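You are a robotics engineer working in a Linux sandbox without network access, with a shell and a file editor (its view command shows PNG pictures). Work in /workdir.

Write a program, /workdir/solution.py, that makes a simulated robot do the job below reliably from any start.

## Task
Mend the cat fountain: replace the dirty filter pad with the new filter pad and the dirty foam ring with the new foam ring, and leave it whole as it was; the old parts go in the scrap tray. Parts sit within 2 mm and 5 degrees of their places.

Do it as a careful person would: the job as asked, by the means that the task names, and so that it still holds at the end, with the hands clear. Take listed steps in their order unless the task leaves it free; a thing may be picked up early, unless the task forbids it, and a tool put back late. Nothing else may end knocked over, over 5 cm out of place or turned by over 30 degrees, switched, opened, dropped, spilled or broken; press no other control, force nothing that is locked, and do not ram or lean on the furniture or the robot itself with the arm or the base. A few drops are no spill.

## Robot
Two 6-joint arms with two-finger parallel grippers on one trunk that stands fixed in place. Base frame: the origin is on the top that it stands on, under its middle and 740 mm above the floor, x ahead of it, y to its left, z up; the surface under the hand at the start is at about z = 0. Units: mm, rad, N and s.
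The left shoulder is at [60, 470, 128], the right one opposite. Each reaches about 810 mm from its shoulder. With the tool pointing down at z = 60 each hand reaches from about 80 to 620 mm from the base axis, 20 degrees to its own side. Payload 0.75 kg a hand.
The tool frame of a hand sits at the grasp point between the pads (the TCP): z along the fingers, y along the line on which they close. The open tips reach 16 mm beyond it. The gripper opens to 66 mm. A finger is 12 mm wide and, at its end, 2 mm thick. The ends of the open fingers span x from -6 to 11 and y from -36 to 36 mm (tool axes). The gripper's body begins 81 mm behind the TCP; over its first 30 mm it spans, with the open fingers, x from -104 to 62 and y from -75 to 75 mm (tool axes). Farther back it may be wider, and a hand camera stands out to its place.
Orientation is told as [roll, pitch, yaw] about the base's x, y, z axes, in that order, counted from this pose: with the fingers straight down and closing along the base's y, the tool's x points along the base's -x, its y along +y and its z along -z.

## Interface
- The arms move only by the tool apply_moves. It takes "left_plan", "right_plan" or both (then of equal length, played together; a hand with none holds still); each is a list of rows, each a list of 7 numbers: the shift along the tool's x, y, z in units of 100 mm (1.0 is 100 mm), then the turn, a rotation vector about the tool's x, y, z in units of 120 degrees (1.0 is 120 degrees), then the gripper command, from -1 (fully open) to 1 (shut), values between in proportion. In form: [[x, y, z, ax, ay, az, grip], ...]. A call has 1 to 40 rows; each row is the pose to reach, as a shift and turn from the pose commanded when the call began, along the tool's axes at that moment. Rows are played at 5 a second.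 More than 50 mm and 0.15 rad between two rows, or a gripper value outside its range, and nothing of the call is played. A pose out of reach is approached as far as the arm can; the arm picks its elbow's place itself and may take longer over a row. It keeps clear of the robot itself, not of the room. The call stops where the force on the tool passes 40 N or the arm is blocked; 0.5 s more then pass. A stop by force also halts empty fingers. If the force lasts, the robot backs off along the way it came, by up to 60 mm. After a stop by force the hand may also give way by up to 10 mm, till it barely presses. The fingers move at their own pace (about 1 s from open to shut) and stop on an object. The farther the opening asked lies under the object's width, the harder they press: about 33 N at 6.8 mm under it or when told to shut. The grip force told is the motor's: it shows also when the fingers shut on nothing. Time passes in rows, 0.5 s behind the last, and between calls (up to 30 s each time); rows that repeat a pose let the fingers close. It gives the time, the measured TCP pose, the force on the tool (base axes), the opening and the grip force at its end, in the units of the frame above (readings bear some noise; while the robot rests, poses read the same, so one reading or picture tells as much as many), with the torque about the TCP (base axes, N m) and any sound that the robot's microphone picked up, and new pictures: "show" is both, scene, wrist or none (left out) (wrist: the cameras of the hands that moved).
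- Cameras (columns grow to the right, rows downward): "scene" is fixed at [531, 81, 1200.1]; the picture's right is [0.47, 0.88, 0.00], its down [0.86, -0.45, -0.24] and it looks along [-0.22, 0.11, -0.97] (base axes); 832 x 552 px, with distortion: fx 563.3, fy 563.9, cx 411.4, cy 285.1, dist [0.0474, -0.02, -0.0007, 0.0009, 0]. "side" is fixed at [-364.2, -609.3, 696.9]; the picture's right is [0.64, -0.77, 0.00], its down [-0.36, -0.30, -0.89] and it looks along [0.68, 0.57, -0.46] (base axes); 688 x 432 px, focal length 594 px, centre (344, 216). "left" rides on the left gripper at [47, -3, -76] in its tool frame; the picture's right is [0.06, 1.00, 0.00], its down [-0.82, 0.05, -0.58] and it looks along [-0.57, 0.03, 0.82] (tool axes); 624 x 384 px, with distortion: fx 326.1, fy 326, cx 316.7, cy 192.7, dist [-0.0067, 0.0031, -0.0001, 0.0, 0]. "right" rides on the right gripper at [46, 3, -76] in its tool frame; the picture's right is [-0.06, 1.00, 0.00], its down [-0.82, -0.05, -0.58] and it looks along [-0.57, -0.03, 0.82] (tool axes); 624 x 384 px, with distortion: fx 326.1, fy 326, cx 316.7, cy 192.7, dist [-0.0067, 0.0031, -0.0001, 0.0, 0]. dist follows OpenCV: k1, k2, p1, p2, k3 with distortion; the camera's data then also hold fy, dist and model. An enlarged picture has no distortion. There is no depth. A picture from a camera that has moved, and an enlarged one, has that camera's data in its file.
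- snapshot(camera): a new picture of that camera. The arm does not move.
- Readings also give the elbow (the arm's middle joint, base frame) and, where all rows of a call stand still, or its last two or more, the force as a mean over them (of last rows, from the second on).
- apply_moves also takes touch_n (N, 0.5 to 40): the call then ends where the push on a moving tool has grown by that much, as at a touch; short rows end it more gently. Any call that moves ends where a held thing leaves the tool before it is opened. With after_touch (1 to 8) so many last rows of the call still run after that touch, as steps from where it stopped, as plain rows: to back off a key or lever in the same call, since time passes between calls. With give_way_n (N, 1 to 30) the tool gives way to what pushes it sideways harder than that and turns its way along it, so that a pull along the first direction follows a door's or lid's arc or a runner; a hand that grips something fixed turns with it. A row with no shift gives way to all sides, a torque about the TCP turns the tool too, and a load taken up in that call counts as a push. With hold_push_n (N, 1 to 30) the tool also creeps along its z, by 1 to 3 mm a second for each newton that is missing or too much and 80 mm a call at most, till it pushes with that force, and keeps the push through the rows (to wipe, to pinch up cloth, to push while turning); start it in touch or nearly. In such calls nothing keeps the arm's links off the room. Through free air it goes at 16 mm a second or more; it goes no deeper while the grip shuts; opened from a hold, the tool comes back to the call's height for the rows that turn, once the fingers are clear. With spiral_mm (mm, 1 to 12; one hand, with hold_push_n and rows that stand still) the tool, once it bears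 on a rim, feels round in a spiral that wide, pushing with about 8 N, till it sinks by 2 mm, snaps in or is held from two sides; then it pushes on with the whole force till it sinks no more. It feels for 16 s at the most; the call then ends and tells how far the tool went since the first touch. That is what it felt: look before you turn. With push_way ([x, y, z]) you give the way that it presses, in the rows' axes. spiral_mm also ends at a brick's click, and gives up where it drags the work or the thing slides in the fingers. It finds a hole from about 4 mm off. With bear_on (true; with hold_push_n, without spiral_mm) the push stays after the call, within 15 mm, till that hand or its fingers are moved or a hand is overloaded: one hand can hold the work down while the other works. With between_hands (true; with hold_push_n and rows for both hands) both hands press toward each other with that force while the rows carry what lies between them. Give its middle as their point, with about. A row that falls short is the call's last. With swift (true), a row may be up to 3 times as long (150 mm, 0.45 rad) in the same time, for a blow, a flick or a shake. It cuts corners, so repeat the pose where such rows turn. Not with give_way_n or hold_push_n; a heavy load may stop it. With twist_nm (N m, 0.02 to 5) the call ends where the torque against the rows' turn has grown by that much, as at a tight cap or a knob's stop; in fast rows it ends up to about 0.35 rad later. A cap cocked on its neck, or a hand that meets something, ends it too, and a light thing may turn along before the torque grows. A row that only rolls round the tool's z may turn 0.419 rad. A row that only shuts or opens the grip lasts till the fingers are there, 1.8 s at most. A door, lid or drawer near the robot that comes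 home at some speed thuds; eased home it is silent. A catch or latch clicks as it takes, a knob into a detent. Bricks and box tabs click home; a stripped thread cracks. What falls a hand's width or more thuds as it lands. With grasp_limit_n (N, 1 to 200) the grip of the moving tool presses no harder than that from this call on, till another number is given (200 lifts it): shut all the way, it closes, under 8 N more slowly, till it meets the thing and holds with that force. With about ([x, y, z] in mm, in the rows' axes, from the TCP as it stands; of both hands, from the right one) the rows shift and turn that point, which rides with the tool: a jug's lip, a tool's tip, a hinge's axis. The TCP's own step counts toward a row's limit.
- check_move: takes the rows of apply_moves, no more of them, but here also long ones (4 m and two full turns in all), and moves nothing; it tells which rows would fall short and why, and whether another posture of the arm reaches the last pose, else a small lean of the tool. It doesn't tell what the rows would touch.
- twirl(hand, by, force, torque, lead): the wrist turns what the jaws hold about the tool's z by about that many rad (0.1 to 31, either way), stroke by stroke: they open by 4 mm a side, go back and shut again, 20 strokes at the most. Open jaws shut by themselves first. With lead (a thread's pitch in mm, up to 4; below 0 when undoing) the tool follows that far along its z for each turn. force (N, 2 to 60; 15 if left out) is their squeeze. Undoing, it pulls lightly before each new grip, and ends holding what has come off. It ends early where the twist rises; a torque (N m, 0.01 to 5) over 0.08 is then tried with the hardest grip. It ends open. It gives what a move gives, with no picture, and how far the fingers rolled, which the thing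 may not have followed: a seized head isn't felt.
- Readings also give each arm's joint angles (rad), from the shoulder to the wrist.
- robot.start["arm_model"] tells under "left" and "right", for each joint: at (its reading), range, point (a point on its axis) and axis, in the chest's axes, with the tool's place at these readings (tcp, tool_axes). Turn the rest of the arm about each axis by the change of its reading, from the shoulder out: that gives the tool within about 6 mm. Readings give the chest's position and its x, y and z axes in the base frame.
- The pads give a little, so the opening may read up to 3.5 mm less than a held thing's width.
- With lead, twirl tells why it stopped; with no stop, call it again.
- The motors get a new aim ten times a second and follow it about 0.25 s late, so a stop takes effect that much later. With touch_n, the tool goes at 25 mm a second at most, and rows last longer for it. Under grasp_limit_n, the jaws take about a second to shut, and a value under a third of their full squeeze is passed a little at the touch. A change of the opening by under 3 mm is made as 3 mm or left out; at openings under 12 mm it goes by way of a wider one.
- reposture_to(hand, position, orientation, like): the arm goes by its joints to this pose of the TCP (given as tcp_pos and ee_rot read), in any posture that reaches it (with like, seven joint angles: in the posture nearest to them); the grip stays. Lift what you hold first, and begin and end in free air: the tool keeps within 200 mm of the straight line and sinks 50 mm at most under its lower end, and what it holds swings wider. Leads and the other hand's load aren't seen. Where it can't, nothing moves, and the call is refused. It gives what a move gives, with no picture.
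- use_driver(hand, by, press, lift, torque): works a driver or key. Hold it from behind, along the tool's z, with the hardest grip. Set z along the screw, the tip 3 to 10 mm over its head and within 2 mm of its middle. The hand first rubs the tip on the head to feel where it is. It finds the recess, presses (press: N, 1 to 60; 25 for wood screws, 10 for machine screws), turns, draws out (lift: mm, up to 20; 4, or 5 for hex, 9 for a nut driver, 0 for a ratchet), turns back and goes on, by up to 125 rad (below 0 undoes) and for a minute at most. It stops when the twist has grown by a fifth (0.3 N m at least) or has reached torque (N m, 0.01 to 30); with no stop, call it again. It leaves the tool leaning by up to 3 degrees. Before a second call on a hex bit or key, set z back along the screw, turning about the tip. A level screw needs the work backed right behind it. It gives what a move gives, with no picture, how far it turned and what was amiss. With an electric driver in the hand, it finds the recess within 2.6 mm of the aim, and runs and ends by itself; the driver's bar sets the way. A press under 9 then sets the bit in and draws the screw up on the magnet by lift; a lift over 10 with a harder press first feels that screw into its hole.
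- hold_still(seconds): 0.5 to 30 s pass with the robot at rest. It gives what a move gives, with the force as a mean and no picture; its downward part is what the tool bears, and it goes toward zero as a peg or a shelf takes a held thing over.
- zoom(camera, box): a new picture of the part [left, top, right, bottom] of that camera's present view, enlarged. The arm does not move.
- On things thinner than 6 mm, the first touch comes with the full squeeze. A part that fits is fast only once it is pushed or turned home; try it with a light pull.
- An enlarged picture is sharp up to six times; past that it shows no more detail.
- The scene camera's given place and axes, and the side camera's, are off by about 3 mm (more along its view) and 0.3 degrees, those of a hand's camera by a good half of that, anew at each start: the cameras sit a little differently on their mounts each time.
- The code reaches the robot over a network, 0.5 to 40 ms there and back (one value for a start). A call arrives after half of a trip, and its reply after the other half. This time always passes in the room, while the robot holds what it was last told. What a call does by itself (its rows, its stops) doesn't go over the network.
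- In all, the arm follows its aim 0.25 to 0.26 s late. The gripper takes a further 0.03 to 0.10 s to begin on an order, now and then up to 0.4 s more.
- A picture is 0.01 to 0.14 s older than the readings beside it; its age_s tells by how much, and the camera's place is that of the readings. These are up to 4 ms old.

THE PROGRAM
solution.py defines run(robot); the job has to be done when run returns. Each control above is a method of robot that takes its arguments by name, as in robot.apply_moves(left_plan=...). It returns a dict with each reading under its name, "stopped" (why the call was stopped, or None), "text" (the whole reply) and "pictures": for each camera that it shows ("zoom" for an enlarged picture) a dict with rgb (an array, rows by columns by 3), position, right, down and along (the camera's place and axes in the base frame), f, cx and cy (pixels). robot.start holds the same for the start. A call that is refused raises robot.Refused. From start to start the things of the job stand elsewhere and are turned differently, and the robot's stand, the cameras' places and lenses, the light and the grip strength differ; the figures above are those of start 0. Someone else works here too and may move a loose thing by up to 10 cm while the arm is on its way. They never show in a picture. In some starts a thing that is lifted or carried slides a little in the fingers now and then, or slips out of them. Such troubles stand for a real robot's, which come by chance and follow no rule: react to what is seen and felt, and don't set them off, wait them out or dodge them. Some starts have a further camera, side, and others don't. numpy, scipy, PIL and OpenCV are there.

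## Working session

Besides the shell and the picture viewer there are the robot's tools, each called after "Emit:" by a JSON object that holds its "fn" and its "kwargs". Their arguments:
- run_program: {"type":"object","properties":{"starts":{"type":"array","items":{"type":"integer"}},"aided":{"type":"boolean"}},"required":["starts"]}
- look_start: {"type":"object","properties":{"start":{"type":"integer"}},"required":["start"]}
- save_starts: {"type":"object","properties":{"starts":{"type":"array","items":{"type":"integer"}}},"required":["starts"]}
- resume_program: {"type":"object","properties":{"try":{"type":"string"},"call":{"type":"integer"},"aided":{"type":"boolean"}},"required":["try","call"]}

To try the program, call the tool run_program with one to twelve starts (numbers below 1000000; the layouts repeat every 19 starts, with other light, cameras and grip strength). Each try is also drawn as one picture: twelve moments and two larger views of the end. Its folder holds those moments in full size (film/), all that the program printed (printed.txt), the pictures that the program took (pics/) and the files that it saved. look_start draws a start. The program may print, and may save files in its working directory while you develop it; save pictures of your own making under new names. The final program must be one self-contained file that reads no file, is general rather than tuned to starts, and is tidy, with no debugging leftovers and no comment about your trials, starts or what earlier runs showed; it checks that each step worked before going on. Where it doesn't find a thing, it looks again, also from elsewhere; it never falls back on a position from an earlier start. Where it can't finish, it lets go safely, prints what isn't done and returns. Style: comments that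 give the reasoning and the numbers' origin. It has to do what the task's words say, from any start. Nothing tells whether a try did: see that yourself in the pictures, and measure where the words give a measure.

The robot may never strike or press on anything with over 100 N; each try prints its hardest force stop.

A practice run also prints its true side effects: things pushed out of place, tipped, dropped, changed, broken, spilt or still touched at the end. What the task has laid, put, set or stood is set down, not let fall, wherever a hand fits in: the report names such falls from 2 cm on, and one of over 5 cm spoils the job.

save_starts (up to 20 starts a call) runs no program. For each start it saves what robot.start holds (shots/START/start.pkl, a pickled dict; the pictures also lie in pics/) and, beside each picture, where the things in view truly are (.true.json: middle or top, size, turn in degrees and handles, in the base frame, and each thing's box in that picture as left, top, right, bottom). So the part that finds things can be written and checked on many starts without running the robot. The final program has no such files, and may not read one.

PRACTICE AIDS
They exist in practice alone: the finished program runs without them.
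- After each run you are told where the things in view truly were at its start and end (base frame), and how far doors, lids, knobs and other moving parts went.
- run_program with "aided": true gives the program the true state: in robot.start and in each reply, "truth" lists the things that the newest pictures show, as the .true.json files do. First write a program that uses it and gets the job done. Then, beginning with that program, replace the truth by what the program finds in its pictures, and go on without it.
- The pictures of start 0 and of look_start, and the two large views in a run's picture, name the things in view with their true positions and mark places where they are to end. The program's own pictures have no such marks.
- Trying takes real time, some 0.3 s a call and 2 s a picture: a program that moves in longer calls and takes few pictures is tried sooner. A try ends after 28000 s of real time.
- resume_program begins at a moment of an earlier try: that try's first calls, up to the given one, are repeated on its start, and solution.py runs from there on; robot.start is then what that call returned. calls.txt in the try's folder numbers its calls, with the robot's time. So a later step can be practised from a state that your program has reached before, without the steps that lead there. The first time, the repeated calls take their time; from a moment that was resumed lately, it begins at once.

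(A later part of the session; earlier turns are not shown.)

```bash
cd /workdir && cat src/40_arm.py && cat src/35_parts.py
```

```text
# ---------------------------------------------------------------- the arms
# Link sizes and ranges are those of robot.start["arm_model"], written as one chain that serves both arms:
# base about z, shoulder and elbow about y, wrist about x, y and x.

UPPER_ARM = np.array([59.55, 0.0, 300.0])
FOREARM, WRIST = 300.0, 199.7
WRIST_TO_TOOL = np.array([[0.0, 0, 1], [0, 1, 0], [-1, 0, 0]])
LOWEST = np.array([-2.95, -1.75, -1.2, -2.9, 0.15, -2.9])       # the ranges, less a margin; the elbow never quite
HIGHEST = np.array([2.95, 1.17, 1.48, 2.9, 2.14, 2.9])          # straightens, and the wrist stays bent
FULL_OPENING = 66.0
PINCH = np.array([2.5, 0.0, 8.0])       # the middle of the fingertips' flat faces, in the tool's frame

# A finger, with y counted from its gripping face: the hulls of its blade and its carriage, and three edges near its tip.
FINGER_HULLS = [[(-2.5, 0, 16), (8, 0, 16), (8, 4.5, 16), (-2.5, 4.5, 16), (19, 5, -33), (19, 24, -33), (-27, 6, -58),
                 (-27, 26, -58), (19, 6, -58), (19, 26, -58)],
                list(itertools.product((-27, 27), (13, 42), (-50, -62))) + [(19, 10, -35), (19, 24, -35)]]
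FINGER_EDGES = [((-2, 0.2, 15), (-14, 3.4, -20), 20), ((-1, 0.15, 16), (7, 0.15, 16), 6),
                ((7.85, 4.5, 15.3), (15.15, 18, -19), 20)]


def on_both_fingers(points, opening):
    points = np.array(points, float) + [0, opening / 2, 0]
    return points, points * [1, -1, 1]


def chain(q):
    """The tool's place (from the shoulder) and axes at the angles q; q may be an array of postures."""
    upper = turn_z(q[..., 0]) @ turn_y(q[..., 1])
    fore = upper @ turn_y(q[..., 2])
    hand = fore @ turn_x(q[..., 3]) @ turn_y(q[..., 4]) @ turn_x(q[..., 5])
    return upper @ UPPER_ARM + FOREARM * fore[..., 0] + WRIST * hand[..., 0], hand @ WRIST_TO_TOOL


def unchain(pose):
    """The angles that put the tool at this pose (from the shoulder), elbow up. Too far a pose gives a straight arm."""
    wrist = pose.at(-WRIST)
    upper, span = norm(UPPER_ARM), norm(wrist)
    lift = math.atan2(wrist[2], math.hypot(wrist[0], wrist[1]))
    at_shoulder = math.acos(np.clip((upper ** 2 + span ** 2 - FOREARM ** 2) / (2 * upper * span), -1, 1))
    at_wrist = math.acos(np.clip((FOREARM ** 2 + span ** 2 - upper ** 2) / (2 * FOREARM * span), -1, 1))
    base, fore = math.atan2(wrist[1], wrist[0]), at_wrist - lift
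    shoulder = math.atan2(UPPER_ARM[2], UPPER_ARM[0]) - lift - at_shoulder
    rest = (turn_z(base) @ turn_y(fore)).T @ pose.R @ WRIST_TO_TOOL.T
    return np.array([base, shoulder, fore - shoulder, math.atan2(rest[1, 0], -rest[2, 0]),
                     math.acos(np.clip(rest[0, 0], -1, 1)), math.atan2(rest[0, 1], rest[0, 2])])


def hand_axes(yaw, lean=0.0):
    """The fingers point down, and by lean toward yaw; the camera is then on the near side."""
    return turn_z(yaw) @ turn_y(-lean) @ TOOL_DOWN


class Calibration:
    """The hand truly lies several degrees from where it is read. Errors in the joints' zeros and in the seats of the
    base and the tool explain that to about 0.3 mm. They are solved from all that the hand's camera has seen: each
    thing stands upright at a known height, and stays in one place as long as it bears the same label."""

    DOUBT = np.r_[np.array([2, 1, 1, 4, 4, 3]) * DEG, 6, 6, 4, 0.6 * DEG, 0.6 * DEG, 3, 3, 4, [0.4 * DEG] * 3]
    MISFIT = 30         # a true sighting adds about 5 to the sum of squares

    def __init__(self, shoulder):
        self.shoulder = shoulder
        self.errors = np.zeros(len(self.DOUBT))
        self.records = []       # (joints, the thing's pose in the tool's frame, whitening, label, height)
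        self.anchors = {}       # label: its place as known beforehand; that ties the arm's frame to the scene's
        self.places = {}        # label: solved place
        self.cost = 0.0

    def frames(self, errors):
        return (Pose(self.shoulder + errors[6:9], turn([errors[9], errors[10], 0])),
                Pose(errors[11:14], turn(errors[14:])))

    def tool(self, q):
        base, seat = self.frames(self.errors)
        return base * Pose(*chain(q + self.errors[:6])) * seat

    def joints(self, tool):
        base, seat = self.frames(self.errors)
        return unchain(base.inverse() * tool * seat.inverse()) - self.errors[:6]

    def add(self, q, seen, thing, height):
        """Takes the sighting in, unless it contradicts the earlier ones. Tells whether it did."""
        doubt = np.linalg.inv(seen.weight + np.diag(1 / spread(100, 100, 50, 50) ** 2)) + np.diag(thing.roughness ** 2)
        whitening = np.linalg.cholesky(np.linalg.inv(doubt[:5, :5])).T
        record = (q, self.tool(q).inverse() * seen.pose, whitening, thing.label, height)
        self.anchors.setdefault(thing.label, thing.pose.p[:2])
        attempts = [(self.records, self.places, self.cost)]
        if 0 < len(self.records) < 3:           # so few may be the ones at fault: then start afresh
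            attempts.append(([], {}, 0.0))
        for records, places, cost in attempts:
            solved = self.solve(records + [record], {thing.label: seen.pose.p[:2], **places})
            if solved[2] < cost + self.MISFIT:
                self.records = records + [record]
                self.errors, self.places, self.cost = solved
                return True
        return False

    def solve(self, records, places):
        q, poses, whitening, labels, heights = zip(*records)
        q, whitening = np.array(q), np.array(whitening)
        names = list(places)
        which = np.array([names.index(label) for label in labels])
        anchors = np.array([self.anchors[name] for name in names])
        feet, axes = np.array([pose.p for pose in poses]), np.array([pose.R[:, 2] for pose in poses])
        count = len(self.DOUBT)

        def misfits(unknowns):
            errors, spots = unknowns[:count] * self.DOUBT, unknowns[count:].reshape(-1, 2)
            base, seat = self.frames(errors)
            p, R = chain(q + errors[:6])
            foot = base.carry(p + np.einsum("nij,nj->ni", R, seat.carry(feet)))
            axis = np.einsum("nij,nj->ni", R, axes @ seat.R.T) @ base.R.T
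            off = np.column_stack([foot[:, :2] - spots[which], foot[:, 2] - heights, -axis[:, 1], axis[:, 0]])
            # The scene camera is good to 4 mm. Its pull levels off, as the thing may have been moved since.
            pull = (spots - anchors) / 4
            pull /= np.sqrt(1 + (pull ** 2).sum(1, keepdims=True) / 12)
            return np.concatenate([np.einsum("nij,nj->ni", whitening, off).ravel(), unknowns[:count], pull.ravel()])

        unknowns = np.r_[self.errors / self.DOUBT, np.ravel(list(places.values()))]
        for _ in range(6):
            now = misfits(unknowns)
            slopes = np.column_stack([(misfits(unknowns + 1e-4 * unit) - now) / 1e-4
                                      for unit in np.eye(len(unknowns))])
            step = np.linalg.solve(slopes.T @ slopes + 1e-4 * np.eye(len(unknowns)), -slopes.T @ now)
            unknowns += step
            if np.abs(step).max() < 0.02:
                break
        spots = unknowns[count:].reshape(-1, 2)
        return unknowns[:count] * self.DOUBT, dict(zip(names, spots)), float((misfits(unknowns) ** 2).sum())


class Link:
    """The robot, with its latest readings."""

    def __init__(self, robot):
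        self.robot, self.readings = robot, robot.start

    def call(self, control, **arguments):
        try:
            reply = getattr(self.robot, control)(**arguments)
        except self.robot.Refused as refusal:
            raise Setback(f"{control} was refused: {refusal}") from refusal
        if "left_tcp_pos" in reply:
            self.readings = reply
        return reply


def eased(length, stride):
    """Fractions of a way, one for each row: a brisk start and a slow arrival, since a joint that comes in fast
    overshoots into its friction band."""
    marks, left = [], length
    while left > 0.3:
        left -= min(stride, 4 + 1.5 * (length - left), 0.7 + 0.4 * left)
        marks.append(1 - max(left, 0) / length)
    return marks[:-1] + [1.0]


class Arm:
    """Moves the true hand. Friction leaves each joint short of its command by an angle that depends on the way it
    turns, so each command leads by that angle, which is learnt from the moves through free air."""

    BAND = np.array([0.15, 0.9, 0.3, 0.1, 0.2, 0.12]) * DEG     # typical half widths of the friction bands
    SAG = np.array([0.0, -0.5, -0.3, 0.0, 0.0, 0.0]) * DEG      # and their typical middles
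    STILL = np.array([0.02, 0.08, 0.04, 0.04, 0.04, 0.1]) * DEG     # not worth moving for: 0.5 mm at the most

    def __init__(self, link, side):
        self.link, self.side = link, side
        start = link.robot.start
        self.shoulder = np.round(np.add(start["chest position"], start["arm_model"][side]["point"][1]))
        self.calibration = Calibration(self.shoulder)
        self.lead = {1: self.SAG + self.BAND, -1: self.SAG - self.BAND}
        self.aim = self.joints()            # the posture that is commanded
        self.opening = FULL_OPENING
        self.held, self.grip = None, None   # the part in the fingers and its pose in the tool's frame
        self.mount = self.read_pose().inverse() * View(start["pictures"][side]).camera     # in the tool's frame

    def reading(self, name):
        return np.array(self.link.readings[f"{self.side}_{name}"], float)

    def read_pose(self):
        return Pose(self.reading("tcp_pos"), Rotation.from_euler("xyz", self.reading("ee_rot")).as_matrix() @ TOOL_DOWN)

    def joints(self):
        return unchain(self.read_pose().moved(-self.shoulder))

    def pose(self):
        return self.calibration.tool(self.joints())

    def has_measured(self, thing):
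        return thing.label in self.calibration.places

    def bearing(self, point):
        return math.atan2(point[1] - self.shoulder[1], point[0] - self.shoulder[0])

    def reaches(self, pose):
        q = self.calibration.joints(pose)
        # With the wrist nearer than 110 mm to the base's axis, the hand comes too close to its own arm.
        return bool(np.all((q > LOWEST) & (q < HIGHEST))) and apart(pose.at(-WRIST), self.shoulder) > 110

    def take_command(self, aim):
        """Rows count from the commanded pose, which is not reported and creeps away from their sum. This call names
        it outright."""
        pose = Pose(*chain(aim)).moved(self.shoulder)
        self.link.call("reposture_to", hand=self.side, position=pose.p.tolist(),
                       orientation=Rotation.from_matrix(pose.R @ TOOL_DOWN).as_euler("xyz").tolist(),
                       like=self.reading("joint angles").tolist())
        self.aim = aim

    def plan(self, commands):
        """These postures as rows, in the form of a call's arguments."""
        origin, rows, last = Pose(*chain(self.aim)).inverse(), [], np.zeros(3)
        for q in commands:
            step = origin * Pose(*chain(q))
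            vector = turn_vector(step.R)
            if norm(vector - last) > math.pi:       # past half a turn: go on the same way round
                vector -= 2 * math.pi * vector / norm(vector)
            rows.append(np.r_[step.p / 100, vector / (120 * DEG), 1 - 2 * self.opening / FULL_OPENING].tolist())
            last = vector
        return {f"{self.side}_plan": rows}

    def can_follow(self, poses):
        """Only the robot knows how near it lets an arm come to its body."""
        reply = self.link.call("check_move", **self.plan([self.calibration.joints(pose) for pose in poses]))
        return "fall short" not in reply["text"]

    def play(self, commands, **options):
        """Sends postures in calls of 40 rows, none longer than the robot allows. Gives the reason if it stopped."""
        rows = []
        for last, q in zip([self.aim] + commands, commands):
            count = int(way_length(Pose(*chain(last)), Pose(*chain(q))) / 35) + 1
            rows.extend(np.linspace(last, q, count + 1)[1:])
        for first in range(0, len(rows), 40):
            batch = rows[first:first + 40]
            stopped = self.link.call("apply_moves", **self.plan(batch), **options)["stopped"]
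            self.aim = self.joints() if stopped else batch[-1]
            if stopped:
                return stopped
        return None

    def follow(self, poses, trust):
        """Leads the hand through these poses, one a row. trust: the part of a miss that is laid to friction."""
        farthest = self.joints()
        lead = np.clip(self.aim - farthest, self.lead[-1], self.lead[1])
        way, commands = np.zeros(6), []
        for pose in poses:
            q = self.calibration.joints(pose)
            gone = q - farthest
            moving = (np.abs(gone) > self.STILL) | (gone * way > 0)
            way[moving], farthest[moving] = np.sign(gone[moving]), q[moving]
            lead = np.select([way > 0, way < 0], [self.lead[1], self.lead[-1]], lead)
            commands.append(q + lead)
        stopped = self.play(commands + commands[-1:])
        if stopped:
            raise Setback(f"the {self.side} arm was stopped: {stopped}")
        self.learn(way, trust * np.clip(q - self.joints(), -self.BAND - 0.2 * DEG, self.BAND + 0.2 * DEG))

    def learn(self, way, short):
        """Part of a miss is laid to the band's width and part to its middle, which the other way shares."""
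        for sign in (1, -1):
            self.lead[sign] = self.lead[sign] + np.select([way == sign, way == -sign], [1, 0.4]) * short
        middle = (self.lead[1] + self.lead[-1]) / 2
        half = np.clip((self.lead[1] - self.lead[-1]) / 2, 0.2 * self.BAND, 2.5 * self.BAND)
        self.lead = {1: middle + half, -1: middle - half}

    def along(self, corners, stride=20.0, trust=0.6):
        """From where the hand is by way of these poses, at up to stride mm a row."""
        corners = [self.pose()] + corners
        marks = np.cumsum([0] + [way_length(a, b) + 1e-6 for a, b in zip(corners, corners[1:])])
        poses = []
        for part in np.interp(np.array(eased(marks[-1], stride)) * marks[-1], marks, range(len(corners))):
            leg = min(int(part), len(corners) - 2)
            poses.append(between(corners[leg], corners[leg + 1], part - leg))
        self.follow(poses, trust)

    def line(self, goal, stride=20.0, trust=0.6):
        self.along([goal], stride, trust)

    def settle(self, goal, point=PINCH, across=0.6, height=1.5):
        """Corrects until this point of the tool's frame is that near to where the goal has it."""
        for _ in range(6):
            off = self.pose().carry(point) - goal.carry(point)
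            if norm(off[:2]) < across and abs(off[2]) < height:
                return
            self.line(goal)

    def set_fingers(self, opening):
        """Gives the opening that the fingers come to. 15 N hold the steel dome well and spare the plastic parts."""
        self.opening = float(np.clip(opening, 0, FULL_OPENING))
        self.play([self.aim] * 2, grasp_limit_n=15)
        return float(self.reading("width"))

    def picture(self):
        return View(self.link.call("snapshot", camera=self.side)["pictures"][self.side])

    def look(self):
        """A picture from the hand, with the camera where it truly is and the fingers masked out."""
        view = self.picture()
        view.joints = self.joints()
        for hull in FINGER_HULLS:
            for corners in on_both_fingers(hull, self.reading("width")):
                local = self.mount.inverse().carry(corners)
                pixels = view.centre + view.focal * local[:, :2] / local[:, 2:]
                cv2.fillConvexPoly(view.hidden, cv2.convexHull(np.round(pixels).astype(np.int32)), 1)
        view.hidden = cv2.dilate(view.hidden, np.ones((7, 7), np.uint8))
        return self.placed(view)

    def placed(self, view):
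        view.camera = self.calibration.tool(view.joints) * self.mount
        return view

    def find_fingers(self):
        """The camera sits up to 4 mm off on its mount. The open fingers in its picture tell how."""
        view = self.picture()
        view.camera = self.mount
        edges = [segment(a, b, count) for *ends, count in FINGER_EDGES for a, b in on_both_fingers(ends, FULL_OPENING)]
        seen = search(view, Model([(Shape(marks=joined(edges)), Pose())]), Pose(), spread(3, 3, 0.2, 0.2), 5,
                      depths=(-4, -2, 0, 2, 4))
        if seen.share > 0.7:
            self.mount = seen.pose.inverse() * self.mount

    def skin(self, opening):
        """Points all over the hand and what it holds, in the tool's frame, for keeping clear of things."""
        blade = [(x, y, z) for z in np.linspace(16, -58, 9) for x in np.linspace(-2.5, 8, 3) + np.array([-0.34, 0, 0.22])
                 * (16 - z) for y in (0, 4.5 + 0.4 * (16 - z))]
        carriage = list(itertools.product((-27, 0, 27), (13, 28, 42), (-50,)))
        body = itertools.product(np.linspace(-104, 62, 12), np.linspace(-75, 75, 11), (-81, -111))
        camera = itertools.product((47, 58, 70), (-15, 0, 15), (-74, -98))
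        points = [*on_both_fingers(blade + carriage, opening), list(body), list(camera)]
        if self.held:
            points.append(self.grip.carry(self.held.shape.skin[::5]))
        return np.concatenate(points)

    def arc(self, start, goal, pull):
        """A way round the shoulder, drawn in by pull mm at its middle, as a function of 0 to 1."""
        ends = []
        for pose in (start, goal):
            bearing, yaw = self.bearing(pose.p), Pose(R=pose.R @ TOOL_DOWN).yaw
            slant = turn_vector(turn_z(-yaw) @ pose.R @ TOOL_DOWN)
            ends.append(np.r_[bearing, apart(pose.p, self.shoulder), pose.p[2], bearing + wrap(yaw - bearing), slant])

        def pose_at(t):
            bearing, radius, z, yaw, *slant = ends[0] + t * (ends[1] - ends[0])
            place = self.shoulder + (radius - pull * math.sin(math.pi * t)) * heading(bearing)
            return Pose([place[0], place[1], z], turn_z(yaw) @ turn(slant) @ TOOL_DOWN)
        return pose_at


# ---------------------------------------------------------------- the things of the job
# All sizes are in mm and were measured by fitting these shapes to pictures from many sides.

TUBE_TOP = 138.0        # everything is threaded on the pump's riser tube, whose top is chamfered

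BOWL = Shape([(0, 0), (76, 0), (84.7, 79), (83.7, 79.7), (80.7, 79.7), (79.7, 79), (79.5, 64), (74, 64), (70, 6),
              (15, 6), (15, 41.7), (6, 41.7), (6, 134), (4.3, TUBE_TOP), (0, TUBE_TOP)],
             [(83.7, 78.7, 1.3), (80.7, 78.7, -1.3), (73.9, 64), (6, 41.7), (4.3, TUBE_TOP)], [(6, 41.7, 134)])
RING = Shape([(16.3, 0), (25.5, 0), (25.5, 26), (16.3, 26)],
             [(25.5, 0), (25.5, 26), (16.3, 26), (16.3, 0)], [(25.5, 0, 26)])
CAGE = Shape([(27, 0), (29.8, 0), (29.8, 37.2), (12, 37.2), (12, 50.6), (7, 50.6), (7, 35), (27, 35)],
             [(29.8, 0), (29.8, 37.2), (12, 37.2), (12, 50.6), (7, 50.6)], [(29.8, 0, 37.2), (12, 37.2, 50.6)])
DOME = Shape([(78, 0), (78, 6), (85, 6), (85, 8), (20, 30.5), (14, 30.5), (14, 48), (7, 48), (7, 28)],
             [(85, 8), (20, 30.5), (14, 48), (7, 48)], [(14, 30.5, 48)])


def holder_shape():
    """White on white shows badly, so the three rings of holes in its floor do much of the work."""
    rim, along = circle(2, 3, 6)
    holes = [repeated((rim + [radius, 0, 0], along), count) for radius, count in ((28, 12), (44.3, 24), (60.7, 24))]
    return Shape([(7, 0), (77.4, 0), (77.4, 9.2), (74.3, 9.2), (74.3, 3), (13.5, 3), (13.5, 32.3), (12, 34), (7, 34)],
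                 [(77.4, 0), (77.4, 9.2), (74.3, 9.2), (13.5, 32.3), (7, 34)], [(13.5, 3, 32.3)],
                 joined(holes), 30 * DEG)


def pad_shape(spoke, rim):
    """Half a spoke's width and the rim's inner radius as they show: against white, their flanks add to them."""
    sides = joined([segment((24, y, 7.5), (63, y, 7.5), 10) for y in (spoke, -spoke)])
    return Shape([(14.3, 0), (69, 0), (69, 7.5), (rim, 7.5), (rim, 7), (20.9, 7), (20.9, 20.5), (14.3, 20.5)],
                 [(69, 0), (69, 7.5), (rim, 7.5), (20.9, 7), (20.9, 20.5), (14.3, 20.5)], (),
                 repeated(sides, 6), 60 * DEG)


def flower_shape():
    """Six petals of radius 12.7, 14.3 from the axis, round a knob; the notches between them lie on the y axis."""
    points, tangents = circle(12.7, 27, 48)
    free = points[:, 0] > 12.7 * math.cos(60 * DEG)
    return Shape([(0, 0), (11.5, 0), (11.5, 18), (23, 21), (23, 26.5), (9, 22.4), (9, 29.8), (0, 33)],
                 [(9, 29.8), (9, 22.4), (11.5, 0)], [(11.5, 0, 18)],
                 repeated((points[free] + [14.3, 0, 0], tangents[free]), 6), 60 * DEG)


def tray_shape():
    """The straight stretches of its rim, 250 by 170 and 30 high, with x along it; its corners are rounded."""
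    shape = Shape(marks=repeated(joined([segment((-100, 85, 30), (100, 85, 30), 50),
                                         segment((125, -60, 30), (125, 60, 30), 30)]), 2))
    shape.period = math.pi
    x, y = np.mgrid[-125:126:2.5, -85:86:2.5].reshape(2, -1)
    shape.skin = np.column_stack([x, y, np.where((np.abs(x) > 121) | (np.abs(y) > 81), 30, 0)])
    shape.radius, shape.height = 125, 30
    return shape


TRAY_HALF, TRAY_FLOOR = np.array([125.0, 85.0]), 4.0

_labels = itertools.count()


class Thing:
    """pose: where it was last seen. label: names that stay in one place, for the arms' calibration. roughness: how
    far off its fitted pose may be because its shape is not known exactly."""

    def __init__(self, name, shape, roughness=spread(0.15, 0.3, 0.1)):
        self.name, self.shape, self.roughness = name, shape, roughness
        self.pose, self.label = None, None
        self.touched()

    def touched(self):
        self.label = next(_labels)

    def looks_right(self, view, pose):
        return True

    def turned_like(self, pose, earlier):
        """Its marks tell its turn only within their period; the rest is known from how it was moved."""
        change, period = earlier.yaw - pose.yaw, self.shape.period
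        return pose.spun(period * round(change / period) if period else change)


class Part(Thing):
    """seat: the height of its foot in the fountain. pinch, width: the height at which it is gripped and its width
    there. gates: heights of its foot at which it enters a close fit on the way down. patch: (radius, height) of a
    surface that tells by its colour whether it is a dirty one. lean, leeway: of the hand that takes it in or out.
    shut: the opening that the fingers are sent to. empty: if they come closer than that, they hold at most what
    runs through the part. notched: it is gripped across its y axis."""

    def __init__(self, name, shape, seat, pinch, width, gates, patch=None, dirty=False, lean=0.0, leeway=15 * DEG,
                 shut=0, empty=15, notched=False):
        super().__init__(name, shape)
        self.seat, self.pinch, self.width, self.gates = seat, pinch, width, gates
        self.patch, self.dirty, self.lean, self.leeway = patch, dirty, lean, leeway
        self.shut, self.empty, self.notched = shut, empty, notched
        self.home_yaw = None        # its turn in the fountain at the start
        self.lost_at = None         # its last known pose, until it is found again

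    def grasp(self, yaw, lean):
        """The pose of a hand that grips the part where it lies; lean counts from the part's own axis."""
        axes = turn_between(UP, self.pose.R[:, 2]) @ hand_axes(yaw, lean)
        return Pose(self.pose.at(self.pinch) - axes @ PINCH, axes)

    def goes_in(self, grip):
        """Whether a hand that holds it so stays clear of the tube and the bowl down to the seat."""
        axis, slide = grip.R[:, 2], grip.at(self.pinch) - PINCH
        return abs(math.atan2(-axis[0], -axis[2]) - self.lean) < self.leeway and slide @ axis < 6

    def looks_right(self, view, pose):
        """Old and new parts differ in colour alone: (R - B) / (R + B) is about 0.2 on the old ones' brown and -0.4 on
        the new ones' blue."""
        if self.patch is None:
            return True
        pixels = view.project(pose.carry(circle(*self.patch, 40)[0]))
        pixels = pixels[view.shows(pixels)]
        if len(pixels) < 5:
            return True
        red, _, blue = view.sample(view.rgb, pixels).astype(float).T
        return (np.median((red - blue) / (red + blue + 1)) > -0.1) == self.dirty


def ring_part(name, dirty):
    # The tube stands 95 mm above the ring and would hit the body of an upright hand, 81 mm behind the TCP. Leaning by
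    # 26 degrees lets it pass on the far side while the camera clears the bowl's rim, down to 5 mm below this pinch.
    # New foam gives way at under 1 N, and has to stay round enough for the pump's neck: it is pressed in by 2 mm only.
    return Part(name, RING, 17, 23, 51, (TUBE_TOP, 42), (21, 26), dirty, lean=26 * DEG, leeway=4 * DEG,
                shut=0 if dirty else 46)


def pad_part(name, dirty):
    shape = pad_shape(1.25, 66) if dirty else pad_shape(1.7, 65.4)
    return Part(name, shape, 67.5, 17.5, 42, (TUBE_TOP, 98), (17.6, 20.5), dirty, empty=33)
```

```bash
cd /workdir && cat src/50_table.py && cat dev/hooks.py && cat dev/lg dev/ev dev/pic; ls runs | tail -30
```

```text
# ---------------------------------------------------------------- the table

def disc(radius):
    return cv2.getStructuringElement(cv2.MORPH_ELLIPSE, (2 * int(radius) + 1,) * 2)


def is_table(red, green, blue):
    """The top is green: by this measure about 0.2, and 0.08 where it shines; the floor stays under 0.05."""
    return (green > np.maximum(red, blue)) & (2 * green - red - blue > 0.065 * (red + green + blue + 1))


class Table:
    """A map of the top in cells of 5 mm: where it has been seen bare, and how high things stand on it."""

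    CELL = 5.0
    CORNER = np.array([-200.0, -700.0])

    def __init__(self, shoulders):
        self.points = np.stack(np.mgrid[-200:760:self.CELL, -700:900:self.CELL, 0:1], -1)[:, :, 0]
        self.bare = np.zeros(self.points.shape[:2], bool)
        self.open = np.zeros_like(self.bare)        # bare from above; a hand's camera also sees under the leaflet
        self.light = np.zeros_like(self.bare)       # seen from above as something else, but not as the black robot
        self.fixed = np.zeros(self.bare.shape, np.float32)
        # The trunk with its foot, and each arm's base with its plate, as (middle, radius, height).
        stands = [((0, 0), 55, 110), ((0, 0), 30, 600)]
        stands += [(shoulder, *size) for shoulder in shoulders for size in ((100, 25), (65, 200))]
        for middle, radius, height in stands:
            self.fixed = np.maximum(self.fixed, height * (self.distances(middle) < radius), dtype=np.float32)

    def distances(self, point):
        return np.linalg.norm(self.points[..., :2] - np.asarray(point)[:2], axis=-1)

    def cells(self, points):
        index = np.round((np.asarray(points)[..., :2] - self.CORNER) / self.CELL).astype(int)
        index = np.clip(index, 0, np.array(self.bare.shape) - 1)
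        return index[..., 0], index[..., 1]

    def colours(self, view, z=0.0):
        """The picture laid flat on the level z: red, green, blue, and where it shows anything."""
        points = self.points + z * UP
        pixels = view.project(points)
        rays = points - view.camera.p
        steep = -rays[..., 2] > 0.45 * np.linalg.norm(rays, axis=-1)
        shown = view.shows(pixels) & steep & (rays @ view.camera.R[:, 2] > 0)
        return (*np.moveaxis(view.sample(cv2.blur(view.rgb, (3, 3)), pixels).astype(float), -1, 0), shown)

    def take_in(self, view):
        red, green, blue, shown = self.colours(view)
        bare = cv2.morphologyEx((is_table(red, green, blue) & shown).astype(np.uint8), cv2.MORPH_OPEN, disc(2)) > 0
        self.bare |= bare
        if view.joints is None:
            self.open |= bare
            self.light |= shown & (red + green + blue > 220)

    def lies_under(self, thing):
        under = np.zeros(self.bare.shape, np.uint8)
        under[self.cells(thing.pose.carry(thing.shape.skin))] = 1
        under = cv2.dilate(under, disc(4)) > 0
        self.bare |= under
        self.open |= under

    def block(self, point):
        """Something unknown was met here."""
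        self.fixed = np.maximum(self.fixed, 40 * (self.distances(point) < 30), dtype=np.float32)

    def heights(self, things, margin):
        """How high things stand, each grown sideways by margin mm."""
        # A large light patch ahead is the leaflet: it leans back, rising by 1.8 mm a mm to 265.
        patch = (self.light & ~self.open & (self.points[..., 0] > 150)).astype(np.uint8)
        patch = cv2.morphologyEx(patch, cv2.MORPH_CLOSE, disc(3))
        patch = cv2.dilate(patch & cv2.dilate(cv2.erode(patch, disc(6)), disc(10)), disc(1))
        heights = np.maximum(self.fixed, patch * np.minimum(1.8 * self.CELL * np.cumsum(patch, axis=0), 270),
                             dtype=np.float32)
        for thing in things:
            points = thing.pose.carry(thing.shape.skin)
            np.maximum.at(heights, self.cells(points), points[:, 2])
        return cv2.dilate(heights, disc(margin / self.CELL))

    def clearance(self, points, heights):
        """The least height of these points above what stands beneath them."""
        return float((points[:, 2] - heights[self.cells(points)]).min())

    def room(self, things):
        """For each cell, the radius of the bare circle round it."""
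        free = self.bare & (self.heights(things, 0) == 0)
        for thing in things:
            free[self.cells(thing.pose.carry(thing.shape.skin))] = False
        return self.CELL * cv2.distanceTransform(np.pad(free, 1).astype(np.uint8), cv2.DIST_L2, 5)[1:-1, 1:-1]

    def tray_in(self, view):
        """A first guess at the tray's pose from the largest red patch."""
        red, green, blue, shown = self.colours(view, 20)
        patch = (shown & (red > 1.8 * np.maximum(green, blue)) & (red > 35)).astype(np.uint8)
        outlines = cv2.findContours(patch, cv2.RETR_EXTERNAL, cv2.CHAIN_APPROX_NONE)[0]
        largest = max(outlines, key=cv2.contourArea, default=None)
        if largest is None or cv2.contourArea(largest) * self.CELL ** 2 < 0.4 * 250 * 170:
            return None
        corners = cv2.boxPoints(cv2.minAreaRect(largest))[:, ::-1] * self.CELL + self.CORNER
        side = max(corners[1] - corners[0], corners[2] - corners[1], key=norm)
        return standing(corners.mean(0), 0, math.atan2(side[1], side[0]))

    def tiles(self, view):
        """The size and the middles of tiles so small that within one a thing's image only shifts."""
        size = 0.1 * view.camera.p[2]
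        return size, np.stack(np.mgrid[-150:700:size, -600:900:size, 0:1], -1).reshape(-1, 3)


# ======== development hooks (not part of the final program)
import pickle as _pk, time as _tm, functools as _ft, traceback as _tb, os as _os
np.set_printoptions(precision=2, suppress=True, linewidth=200)
class _D:
    f = None; depth = 0; calls = 0; truth = {}; job = None; pic = 0; t0 = _tm.process_time(); time = 0; last_pic = ''
def _log(*a):
    if _D.f is None: _D.f = open('log.txt', 'w')
    print(f"{_D.calls:4d} {_D.time:6.1f} {_tm.process_time()-_D.t0:5.0f}s " + '  ' * _D.depth + ' '.join(str(x) for x in a), file=_D.f, flush=True)
def _fmt(x):
    if isinstance(x, Pose): return f"<{x.p} tilt{x.tilt/DEG:.1f} yaw{x.yaw/DEG:.1f}>" if x.R[2,2] > 0 else f"<H{x.p} lean{180-x.tilt/DEG:.1f} yaw{Pose(R=x.R@TOOL_DOWN).yaw/DEG:.0f}>"
    if isinstance(x, Thing): return x.name
    if isinstance(x, Arm): return x.side
    if isinstance(x, Sighting): return f"[{_fmt(x.pose)} share{x.share:.2f} n{x.count}]"
    if isinstance(x, (float, np.floating)): return f"{x:.2f}"
    if isinstance(x, (tuple, list)) and len(x) < 5: return '(' + ','.join(_fmt(y) for y in x) + ')'
    if isinstance(x, View): return getattr(x, 'tag', 'view')
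    if callable(x) or isinstance(x, (Model, list)) or (isinstance(x, np.ndarray) and x.size > 6): return '.'
    return str(x)
def _trace(cls, name, after=None, quiet=False):
    f = getattr(cls, name, None)
    if f is None: return
    @_ft.wraps(f)
    def g(self, *a, **k):
        if not quiet: _log(name, *[_fmt(x) for x in a])
        _D.depth += 1
        try: r = f(self, *a, **k)
        except Exception as e:
            _D.depth -= 1; _log('!!', name, type(e).__name__, e); raise
        _D.depth -= 1
        if after:
            t = after(self, r, *a, **k)
            if t: _log(name if quiet else '=', t)
        return r
    setattr(cls, name, g)
_TN = {'fountain': 'cat fountain bowl', 'new foam ring': 'foam ring', 'new filter pad': 'filter pad'}
def _true(thing):
    t = _D.truth.get(_TN.get(thing.name, thing.name))
    if not t: return ''
    c = np.array(t.get('centre', t.get('top')))
    return f"true{c} foot{t.get('foot_top_z',[0])[0]} tilt{t.get('tilt')} yaw{t['yaw']}"
_call = Link.call
def _link_call(self, control, **k):
    r = _call(self, control, **k); _D.calls += 1; _D.time = r.get('time', _D.time); _D.text = r.get('text', '')
    for t in r.get('truth') or []:
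        if 'top' in t: continue
        o = _D.truth.get(t['name']); _D.truth[t['name']] = t
        held = [_TN.get(a.held.name, a.held.name) for a in (_D.job.left, _D.job.right) if a.held] if _D.job else []
        c = lambda t: np.array(t.get('centre', t.get('top')))
        if o and t['name'] not in held and (norm(c(o) - c(t)) > 1.5 or abs(wrap(o['yaw'] - t['yaw'], 360)) > 2):
            _log('TRUTH', t['name'], c(o), o['yaw'], '->', c(t), t['yaw'], 'tilt', t.get('tilt'))
    if r.get('stopped'): _log('STOPPED', r['stopped'])
    if r.get('sound'): _log('SOUND', r['sound'])
    return r
Link.call = _link_call
_vinit = View.__init__
def _view_init(self, picture):
    _vinit(self, picture); _D.pic += 1; self.tag = f"v{_D.pic:03d}"; _D.last_pic = self.tag
View.__init__ = _view_init
_search = search
def search(view, model, guess, doubt, *a, **k):
    r = _search(view, model, guess, doubt, *a, **k)
    _log('search', view.tag, _fmt(r), 'd', r.pose.p - guess.p)
    _D.n = getattr(_D, 'n', 0) + 1
    _os.makedirs('v', exist_ok=True)
    if not getattr(view, 'saved', False):
        view.saved = True; cv2.imwrite(f'v/{view.tag}.png', view.rgb[..., ::-1])
    slim = lambda s: dict(outline=s.outline, circles=s.circles, walls=s.walls, marks=s.marks, period=s.period)
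    pp = lambda p: (p.p, p.R)
    _D.recs = getattr(_D, 'recs', [])
    with open('searches.pkl', 'ab') as f:
        _pk.dump(dict(tag=view.tag, cam=pp(view.camera), focal=view.focal, centre=view.centre, dist=view.dist, hidden=cv2.imencode('.png', view.hidden)[1], joints=view.joints,
                      bodies=[(slim(s), pp(p)) for s, p in model.bodies], others=[(slim(s), pp(p)) for s, p in model.others], guess=pp(guess), doubt=doubt, a=a, k=k, pose=pp(r.pose), share=r.share, count=r.count), f)
    return r
def _off(arm, goal): return f"off{arm.pose().p-goal.p} {turn_vector(arm.pose().R@goal.R.T)/DEG} F{arm.reading('force')} w{arm.reading('width')}"
_trace(Arm, 'along', lambda s, r, c, *a, **k: f"{_fmt(c[-1])} {_off(s, c[-1])}", quiet=True)
_follow = Arm.follow
def _fol(self, poses, *a, **k):
    q0, a0 = self.joints(), self.aim
    try: return _follow(self, poses, *a, **k)
    finally:
        with open('joints.pkl', 'ab') as f: _pk.dump(dict(call=_D.calls, side=self.side, q0=q0, aim0=a0, want=self.calibration.joints(poses[-1]), aim=self.aim, q=self.joints(), rows=len(poses), path=np.array([self.calibration.joints(p) for p in poses]), F=self.reading('force'), held=self.held and self.held.name, lead=dict(self.lead), a=a, k=k), f)
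Arm.follow = _fol
_tc = Arm.take_command
def _take(self, aim):
    p, t = self.pose(), _D.time; _tc(self, aim); _log('SYNC', self.pose().p - p.p, turn_vector(self.pose().R @ p.R.T) / DEG, round(_D.time - t, 1))
Arm.take_command = _take
_trace(Arm, 'set_fingers', lambda s, r, *a, **k: f"{a} -> {r} gf{s.reading('gripper_force')}", quiet=True)
_trace(Calibration, 'add', lambda s, r, q, seen, t, h: f"{r} {_fmt(seen)} label{t.label} cost{s.cost:.0f} n{len(s.records)} place{s.places.get(t.label)}", quiet=True)
_trace(World, 'sight', lambda s, r, arm, thing, *a, **k: f"{r} {_fmt(thing.pose)} {_true(thing)}")
_fused = fused
def fused(s, g, d):
    r = _fused(s, g, d); _log('GAUGE', [_fmt(x) for x in s], _fmt(r), 'dz', round(r.p[2] - g.p[2], 2)); return r
_trace(World, 'gauge', lambda s, r, arm, thing, *a, **k: f"{_fmt(thing.pose)} {_true(thing)}")
_trace(World, 'discover', lambda s, r, view, thing, *a, **k: f"{r} {_fmt(thing.pose)} {_true(thing)}")
_trace(World, 'trace', lambda s, r, view, thing, *a, **k: f"{r} {_fmt(thing.pose)} {_true(thing)}")
_trace(Arm, 'can_follow', lambda s, r, *a, **k: '' if r else 'REJECT ' + _D.text[:150], quiet=True)
_trace(Job, 'check_grip', lambda s, r, arm: f"grip pinch{arm.grip.at(arm.held.pinch)-PINCH} axis{arm.grip.R[:,2]/DEG} {_true(arm.held)}")
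_trace(Job, 'lower', lambda s, r, *a, **k: _fmt(r))
for _n in [n for n, v in vars(Job).items() if callable(v) and n not in ('__init__', 'check_grip', 'lower', 'travel', 'viewpoints', 'places', 'seat_for', 'survey', 'grips', 'routes', 'views', 'other', 'high_pose', 'free_points', 'tray_points', 'undone')]: _trace(Job, _n)
_recover = Job.recover
def _rec(self):
    _D.rec = getattr(_D, 'rec', 0) + 1
    if _D.rec < 6:
        for cam in ('scene', 'left'):
            r = self.link.call('snapshot', camera=cam); cv2.imwrite(f'rec{_D.rec}_{cam}.png', r['pictures'][cam]['rgb'][..., ::-1])
    return _recover(self)
Job.recover = _rec
_jinit = Job.__init__
def _job_init(self, robot): _D.job = self; _jinit(self, robot)
Job.__init__ = _job_init
# ---- checkpoints
_G = globals()
_SHARED = {id(v): k for k, v in list(_G.items()) if isinstance(v, (Shape, type)) and (isinstance(v, Shape) or v.__module__ == Job.__module__)}
class _Pickler(_pk.Pickler):
    def persistent_id(self, o):
        if o is _D.robot: return 'robot'
        return _SHARED.get(id(o))
class _Unpickler(_pk.Unpickler):
    def persistent_load(self, k): return _D.robot if k == 'robot' else _G[k]
def _save():
    _os.makedirs('ck', exist_ok=True)
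    link = _D.job.link; keep = link.readings
    link.readings = {k: v for k, v in keep.items() if k not in ('pictures', 'truth')}
    with open(f'ck/{_D.calls}.pkl', 'wb') as f: _Pickler(f).dump((_D.job, _D.calls, _D.truth, next(_labels)))
    link.readings = keep
def _load(path):
    global _labels
    with open(f'/workdir/runs/{path}', 'rb') as f: _D.job, _D.calls, _D.truth, n = _Unpickler(f).load()
    _labels = itertools.count(n + 1)
    return _D.job
for _n in ('insist', 'thread', 'put_down'):
    def _wrap(f):
        def g(self, *a, **k): _save(); return f(self, *a, **k)
        return g
    setattr(Job, _n, _wrap(getattr(Job, _n)))
def _shot(name, *cams):
    for cam in cams or ('left',):
        r = _D.job.link.call('snapshot', camera=cam); cv2.imwrite(f'{name}_{cam}.png', r['pictures'][cam]['rgb'][..., ::-1])
_run = run
def run(robot):
    _D.truth.update({t['name']: t for t in robot.start.get('truth') or [] if 'top' not in t})
    _D.robot = robot
    try: _G.get('experiment', _run)(robot)
    except Exception:
        _log(_tb.format_exc()); print(_tb.format_exc().splitlines()[-1][-120:])
    print('calls', _D.calls, 'time', round(_D.time), 'cpu', round(_tm.process_time() - _D.t0))
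#!/bin/sh
# lg run from to [pattern to drop]
awk -v a=$2 -v b=$3 '$1>=a && $1<=b' /workdir/runs/$1*/log.txt | grep -v -E "${4:-^$}" | sed -E 's/^ *([0-9]+) +[0-9.]+ +[0-9]+s/\1/; s/  */ /g; s/\[ /[/g; s/ \]/]/g' | cut -c1-200
#!/bin/sh
# ev run : the events of each start
for d in /workdir/runs/$1*; do echo "== $(basename $d) $(tail -1 $d/printed.txt)"; awk '/!!/{ if (last==$1) next; last=$1 } /TRUTH|STOPPED|SOUND|!!|add False/' $d/log.txt | sed -E 's/^ *([0-9]+) +[0-9.]+ +[0-9]+s/\1/; s/  */ /g; s/\[ /[/g; s/ \]/]/g; s/; the commanded pose.*//' | cut -c1-${3:-140} | head -${2:-12}; done
#!/usr/bin/env python3
# pic run call [call...] : the pictures of these snapshot calls (nearest at or after) as /tmp/m.png
import sys,glob,subprocess
run=glob.glob(f'/workdir/runs/{sys.argv[1]}*')[0]
calls=[int(l.split()[0]) for l in open(run+'/calls.txt') if l.split()[-1] in('snapshot','zoom')]
files=[f for f in sorted(glob.glob(run+'/pics/*.png'),key=lambda f:int(f.split('/')[-1].split('_')[0])) if not f.split('/')[-1].startswith('000')]
calls=calls[len(calls)-len(files):]
sel=[files[next(i for i,c in enumerate(calls) if c>=int(a))] for a in sys.argv[2:]]
subprocess.run(['python3','/workdir/dev/mont.py','/tmp/m.png',str(min(3,len(sel))),'620',*sel])
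015_start1
015_start2
015_start3
015_start4
015_start5
016_start3
017_start2
017_start3
018_start2
018_start3
018_start4
018_start6
018_start7
018_start9
019_start2
019_start4
020_start2
021_start2
022_start2
023_start2
024_start10
024_start11
024_start12
024_start13
025_start12
025_start14
025_start15
025_start16
025_start17
025_start18
```

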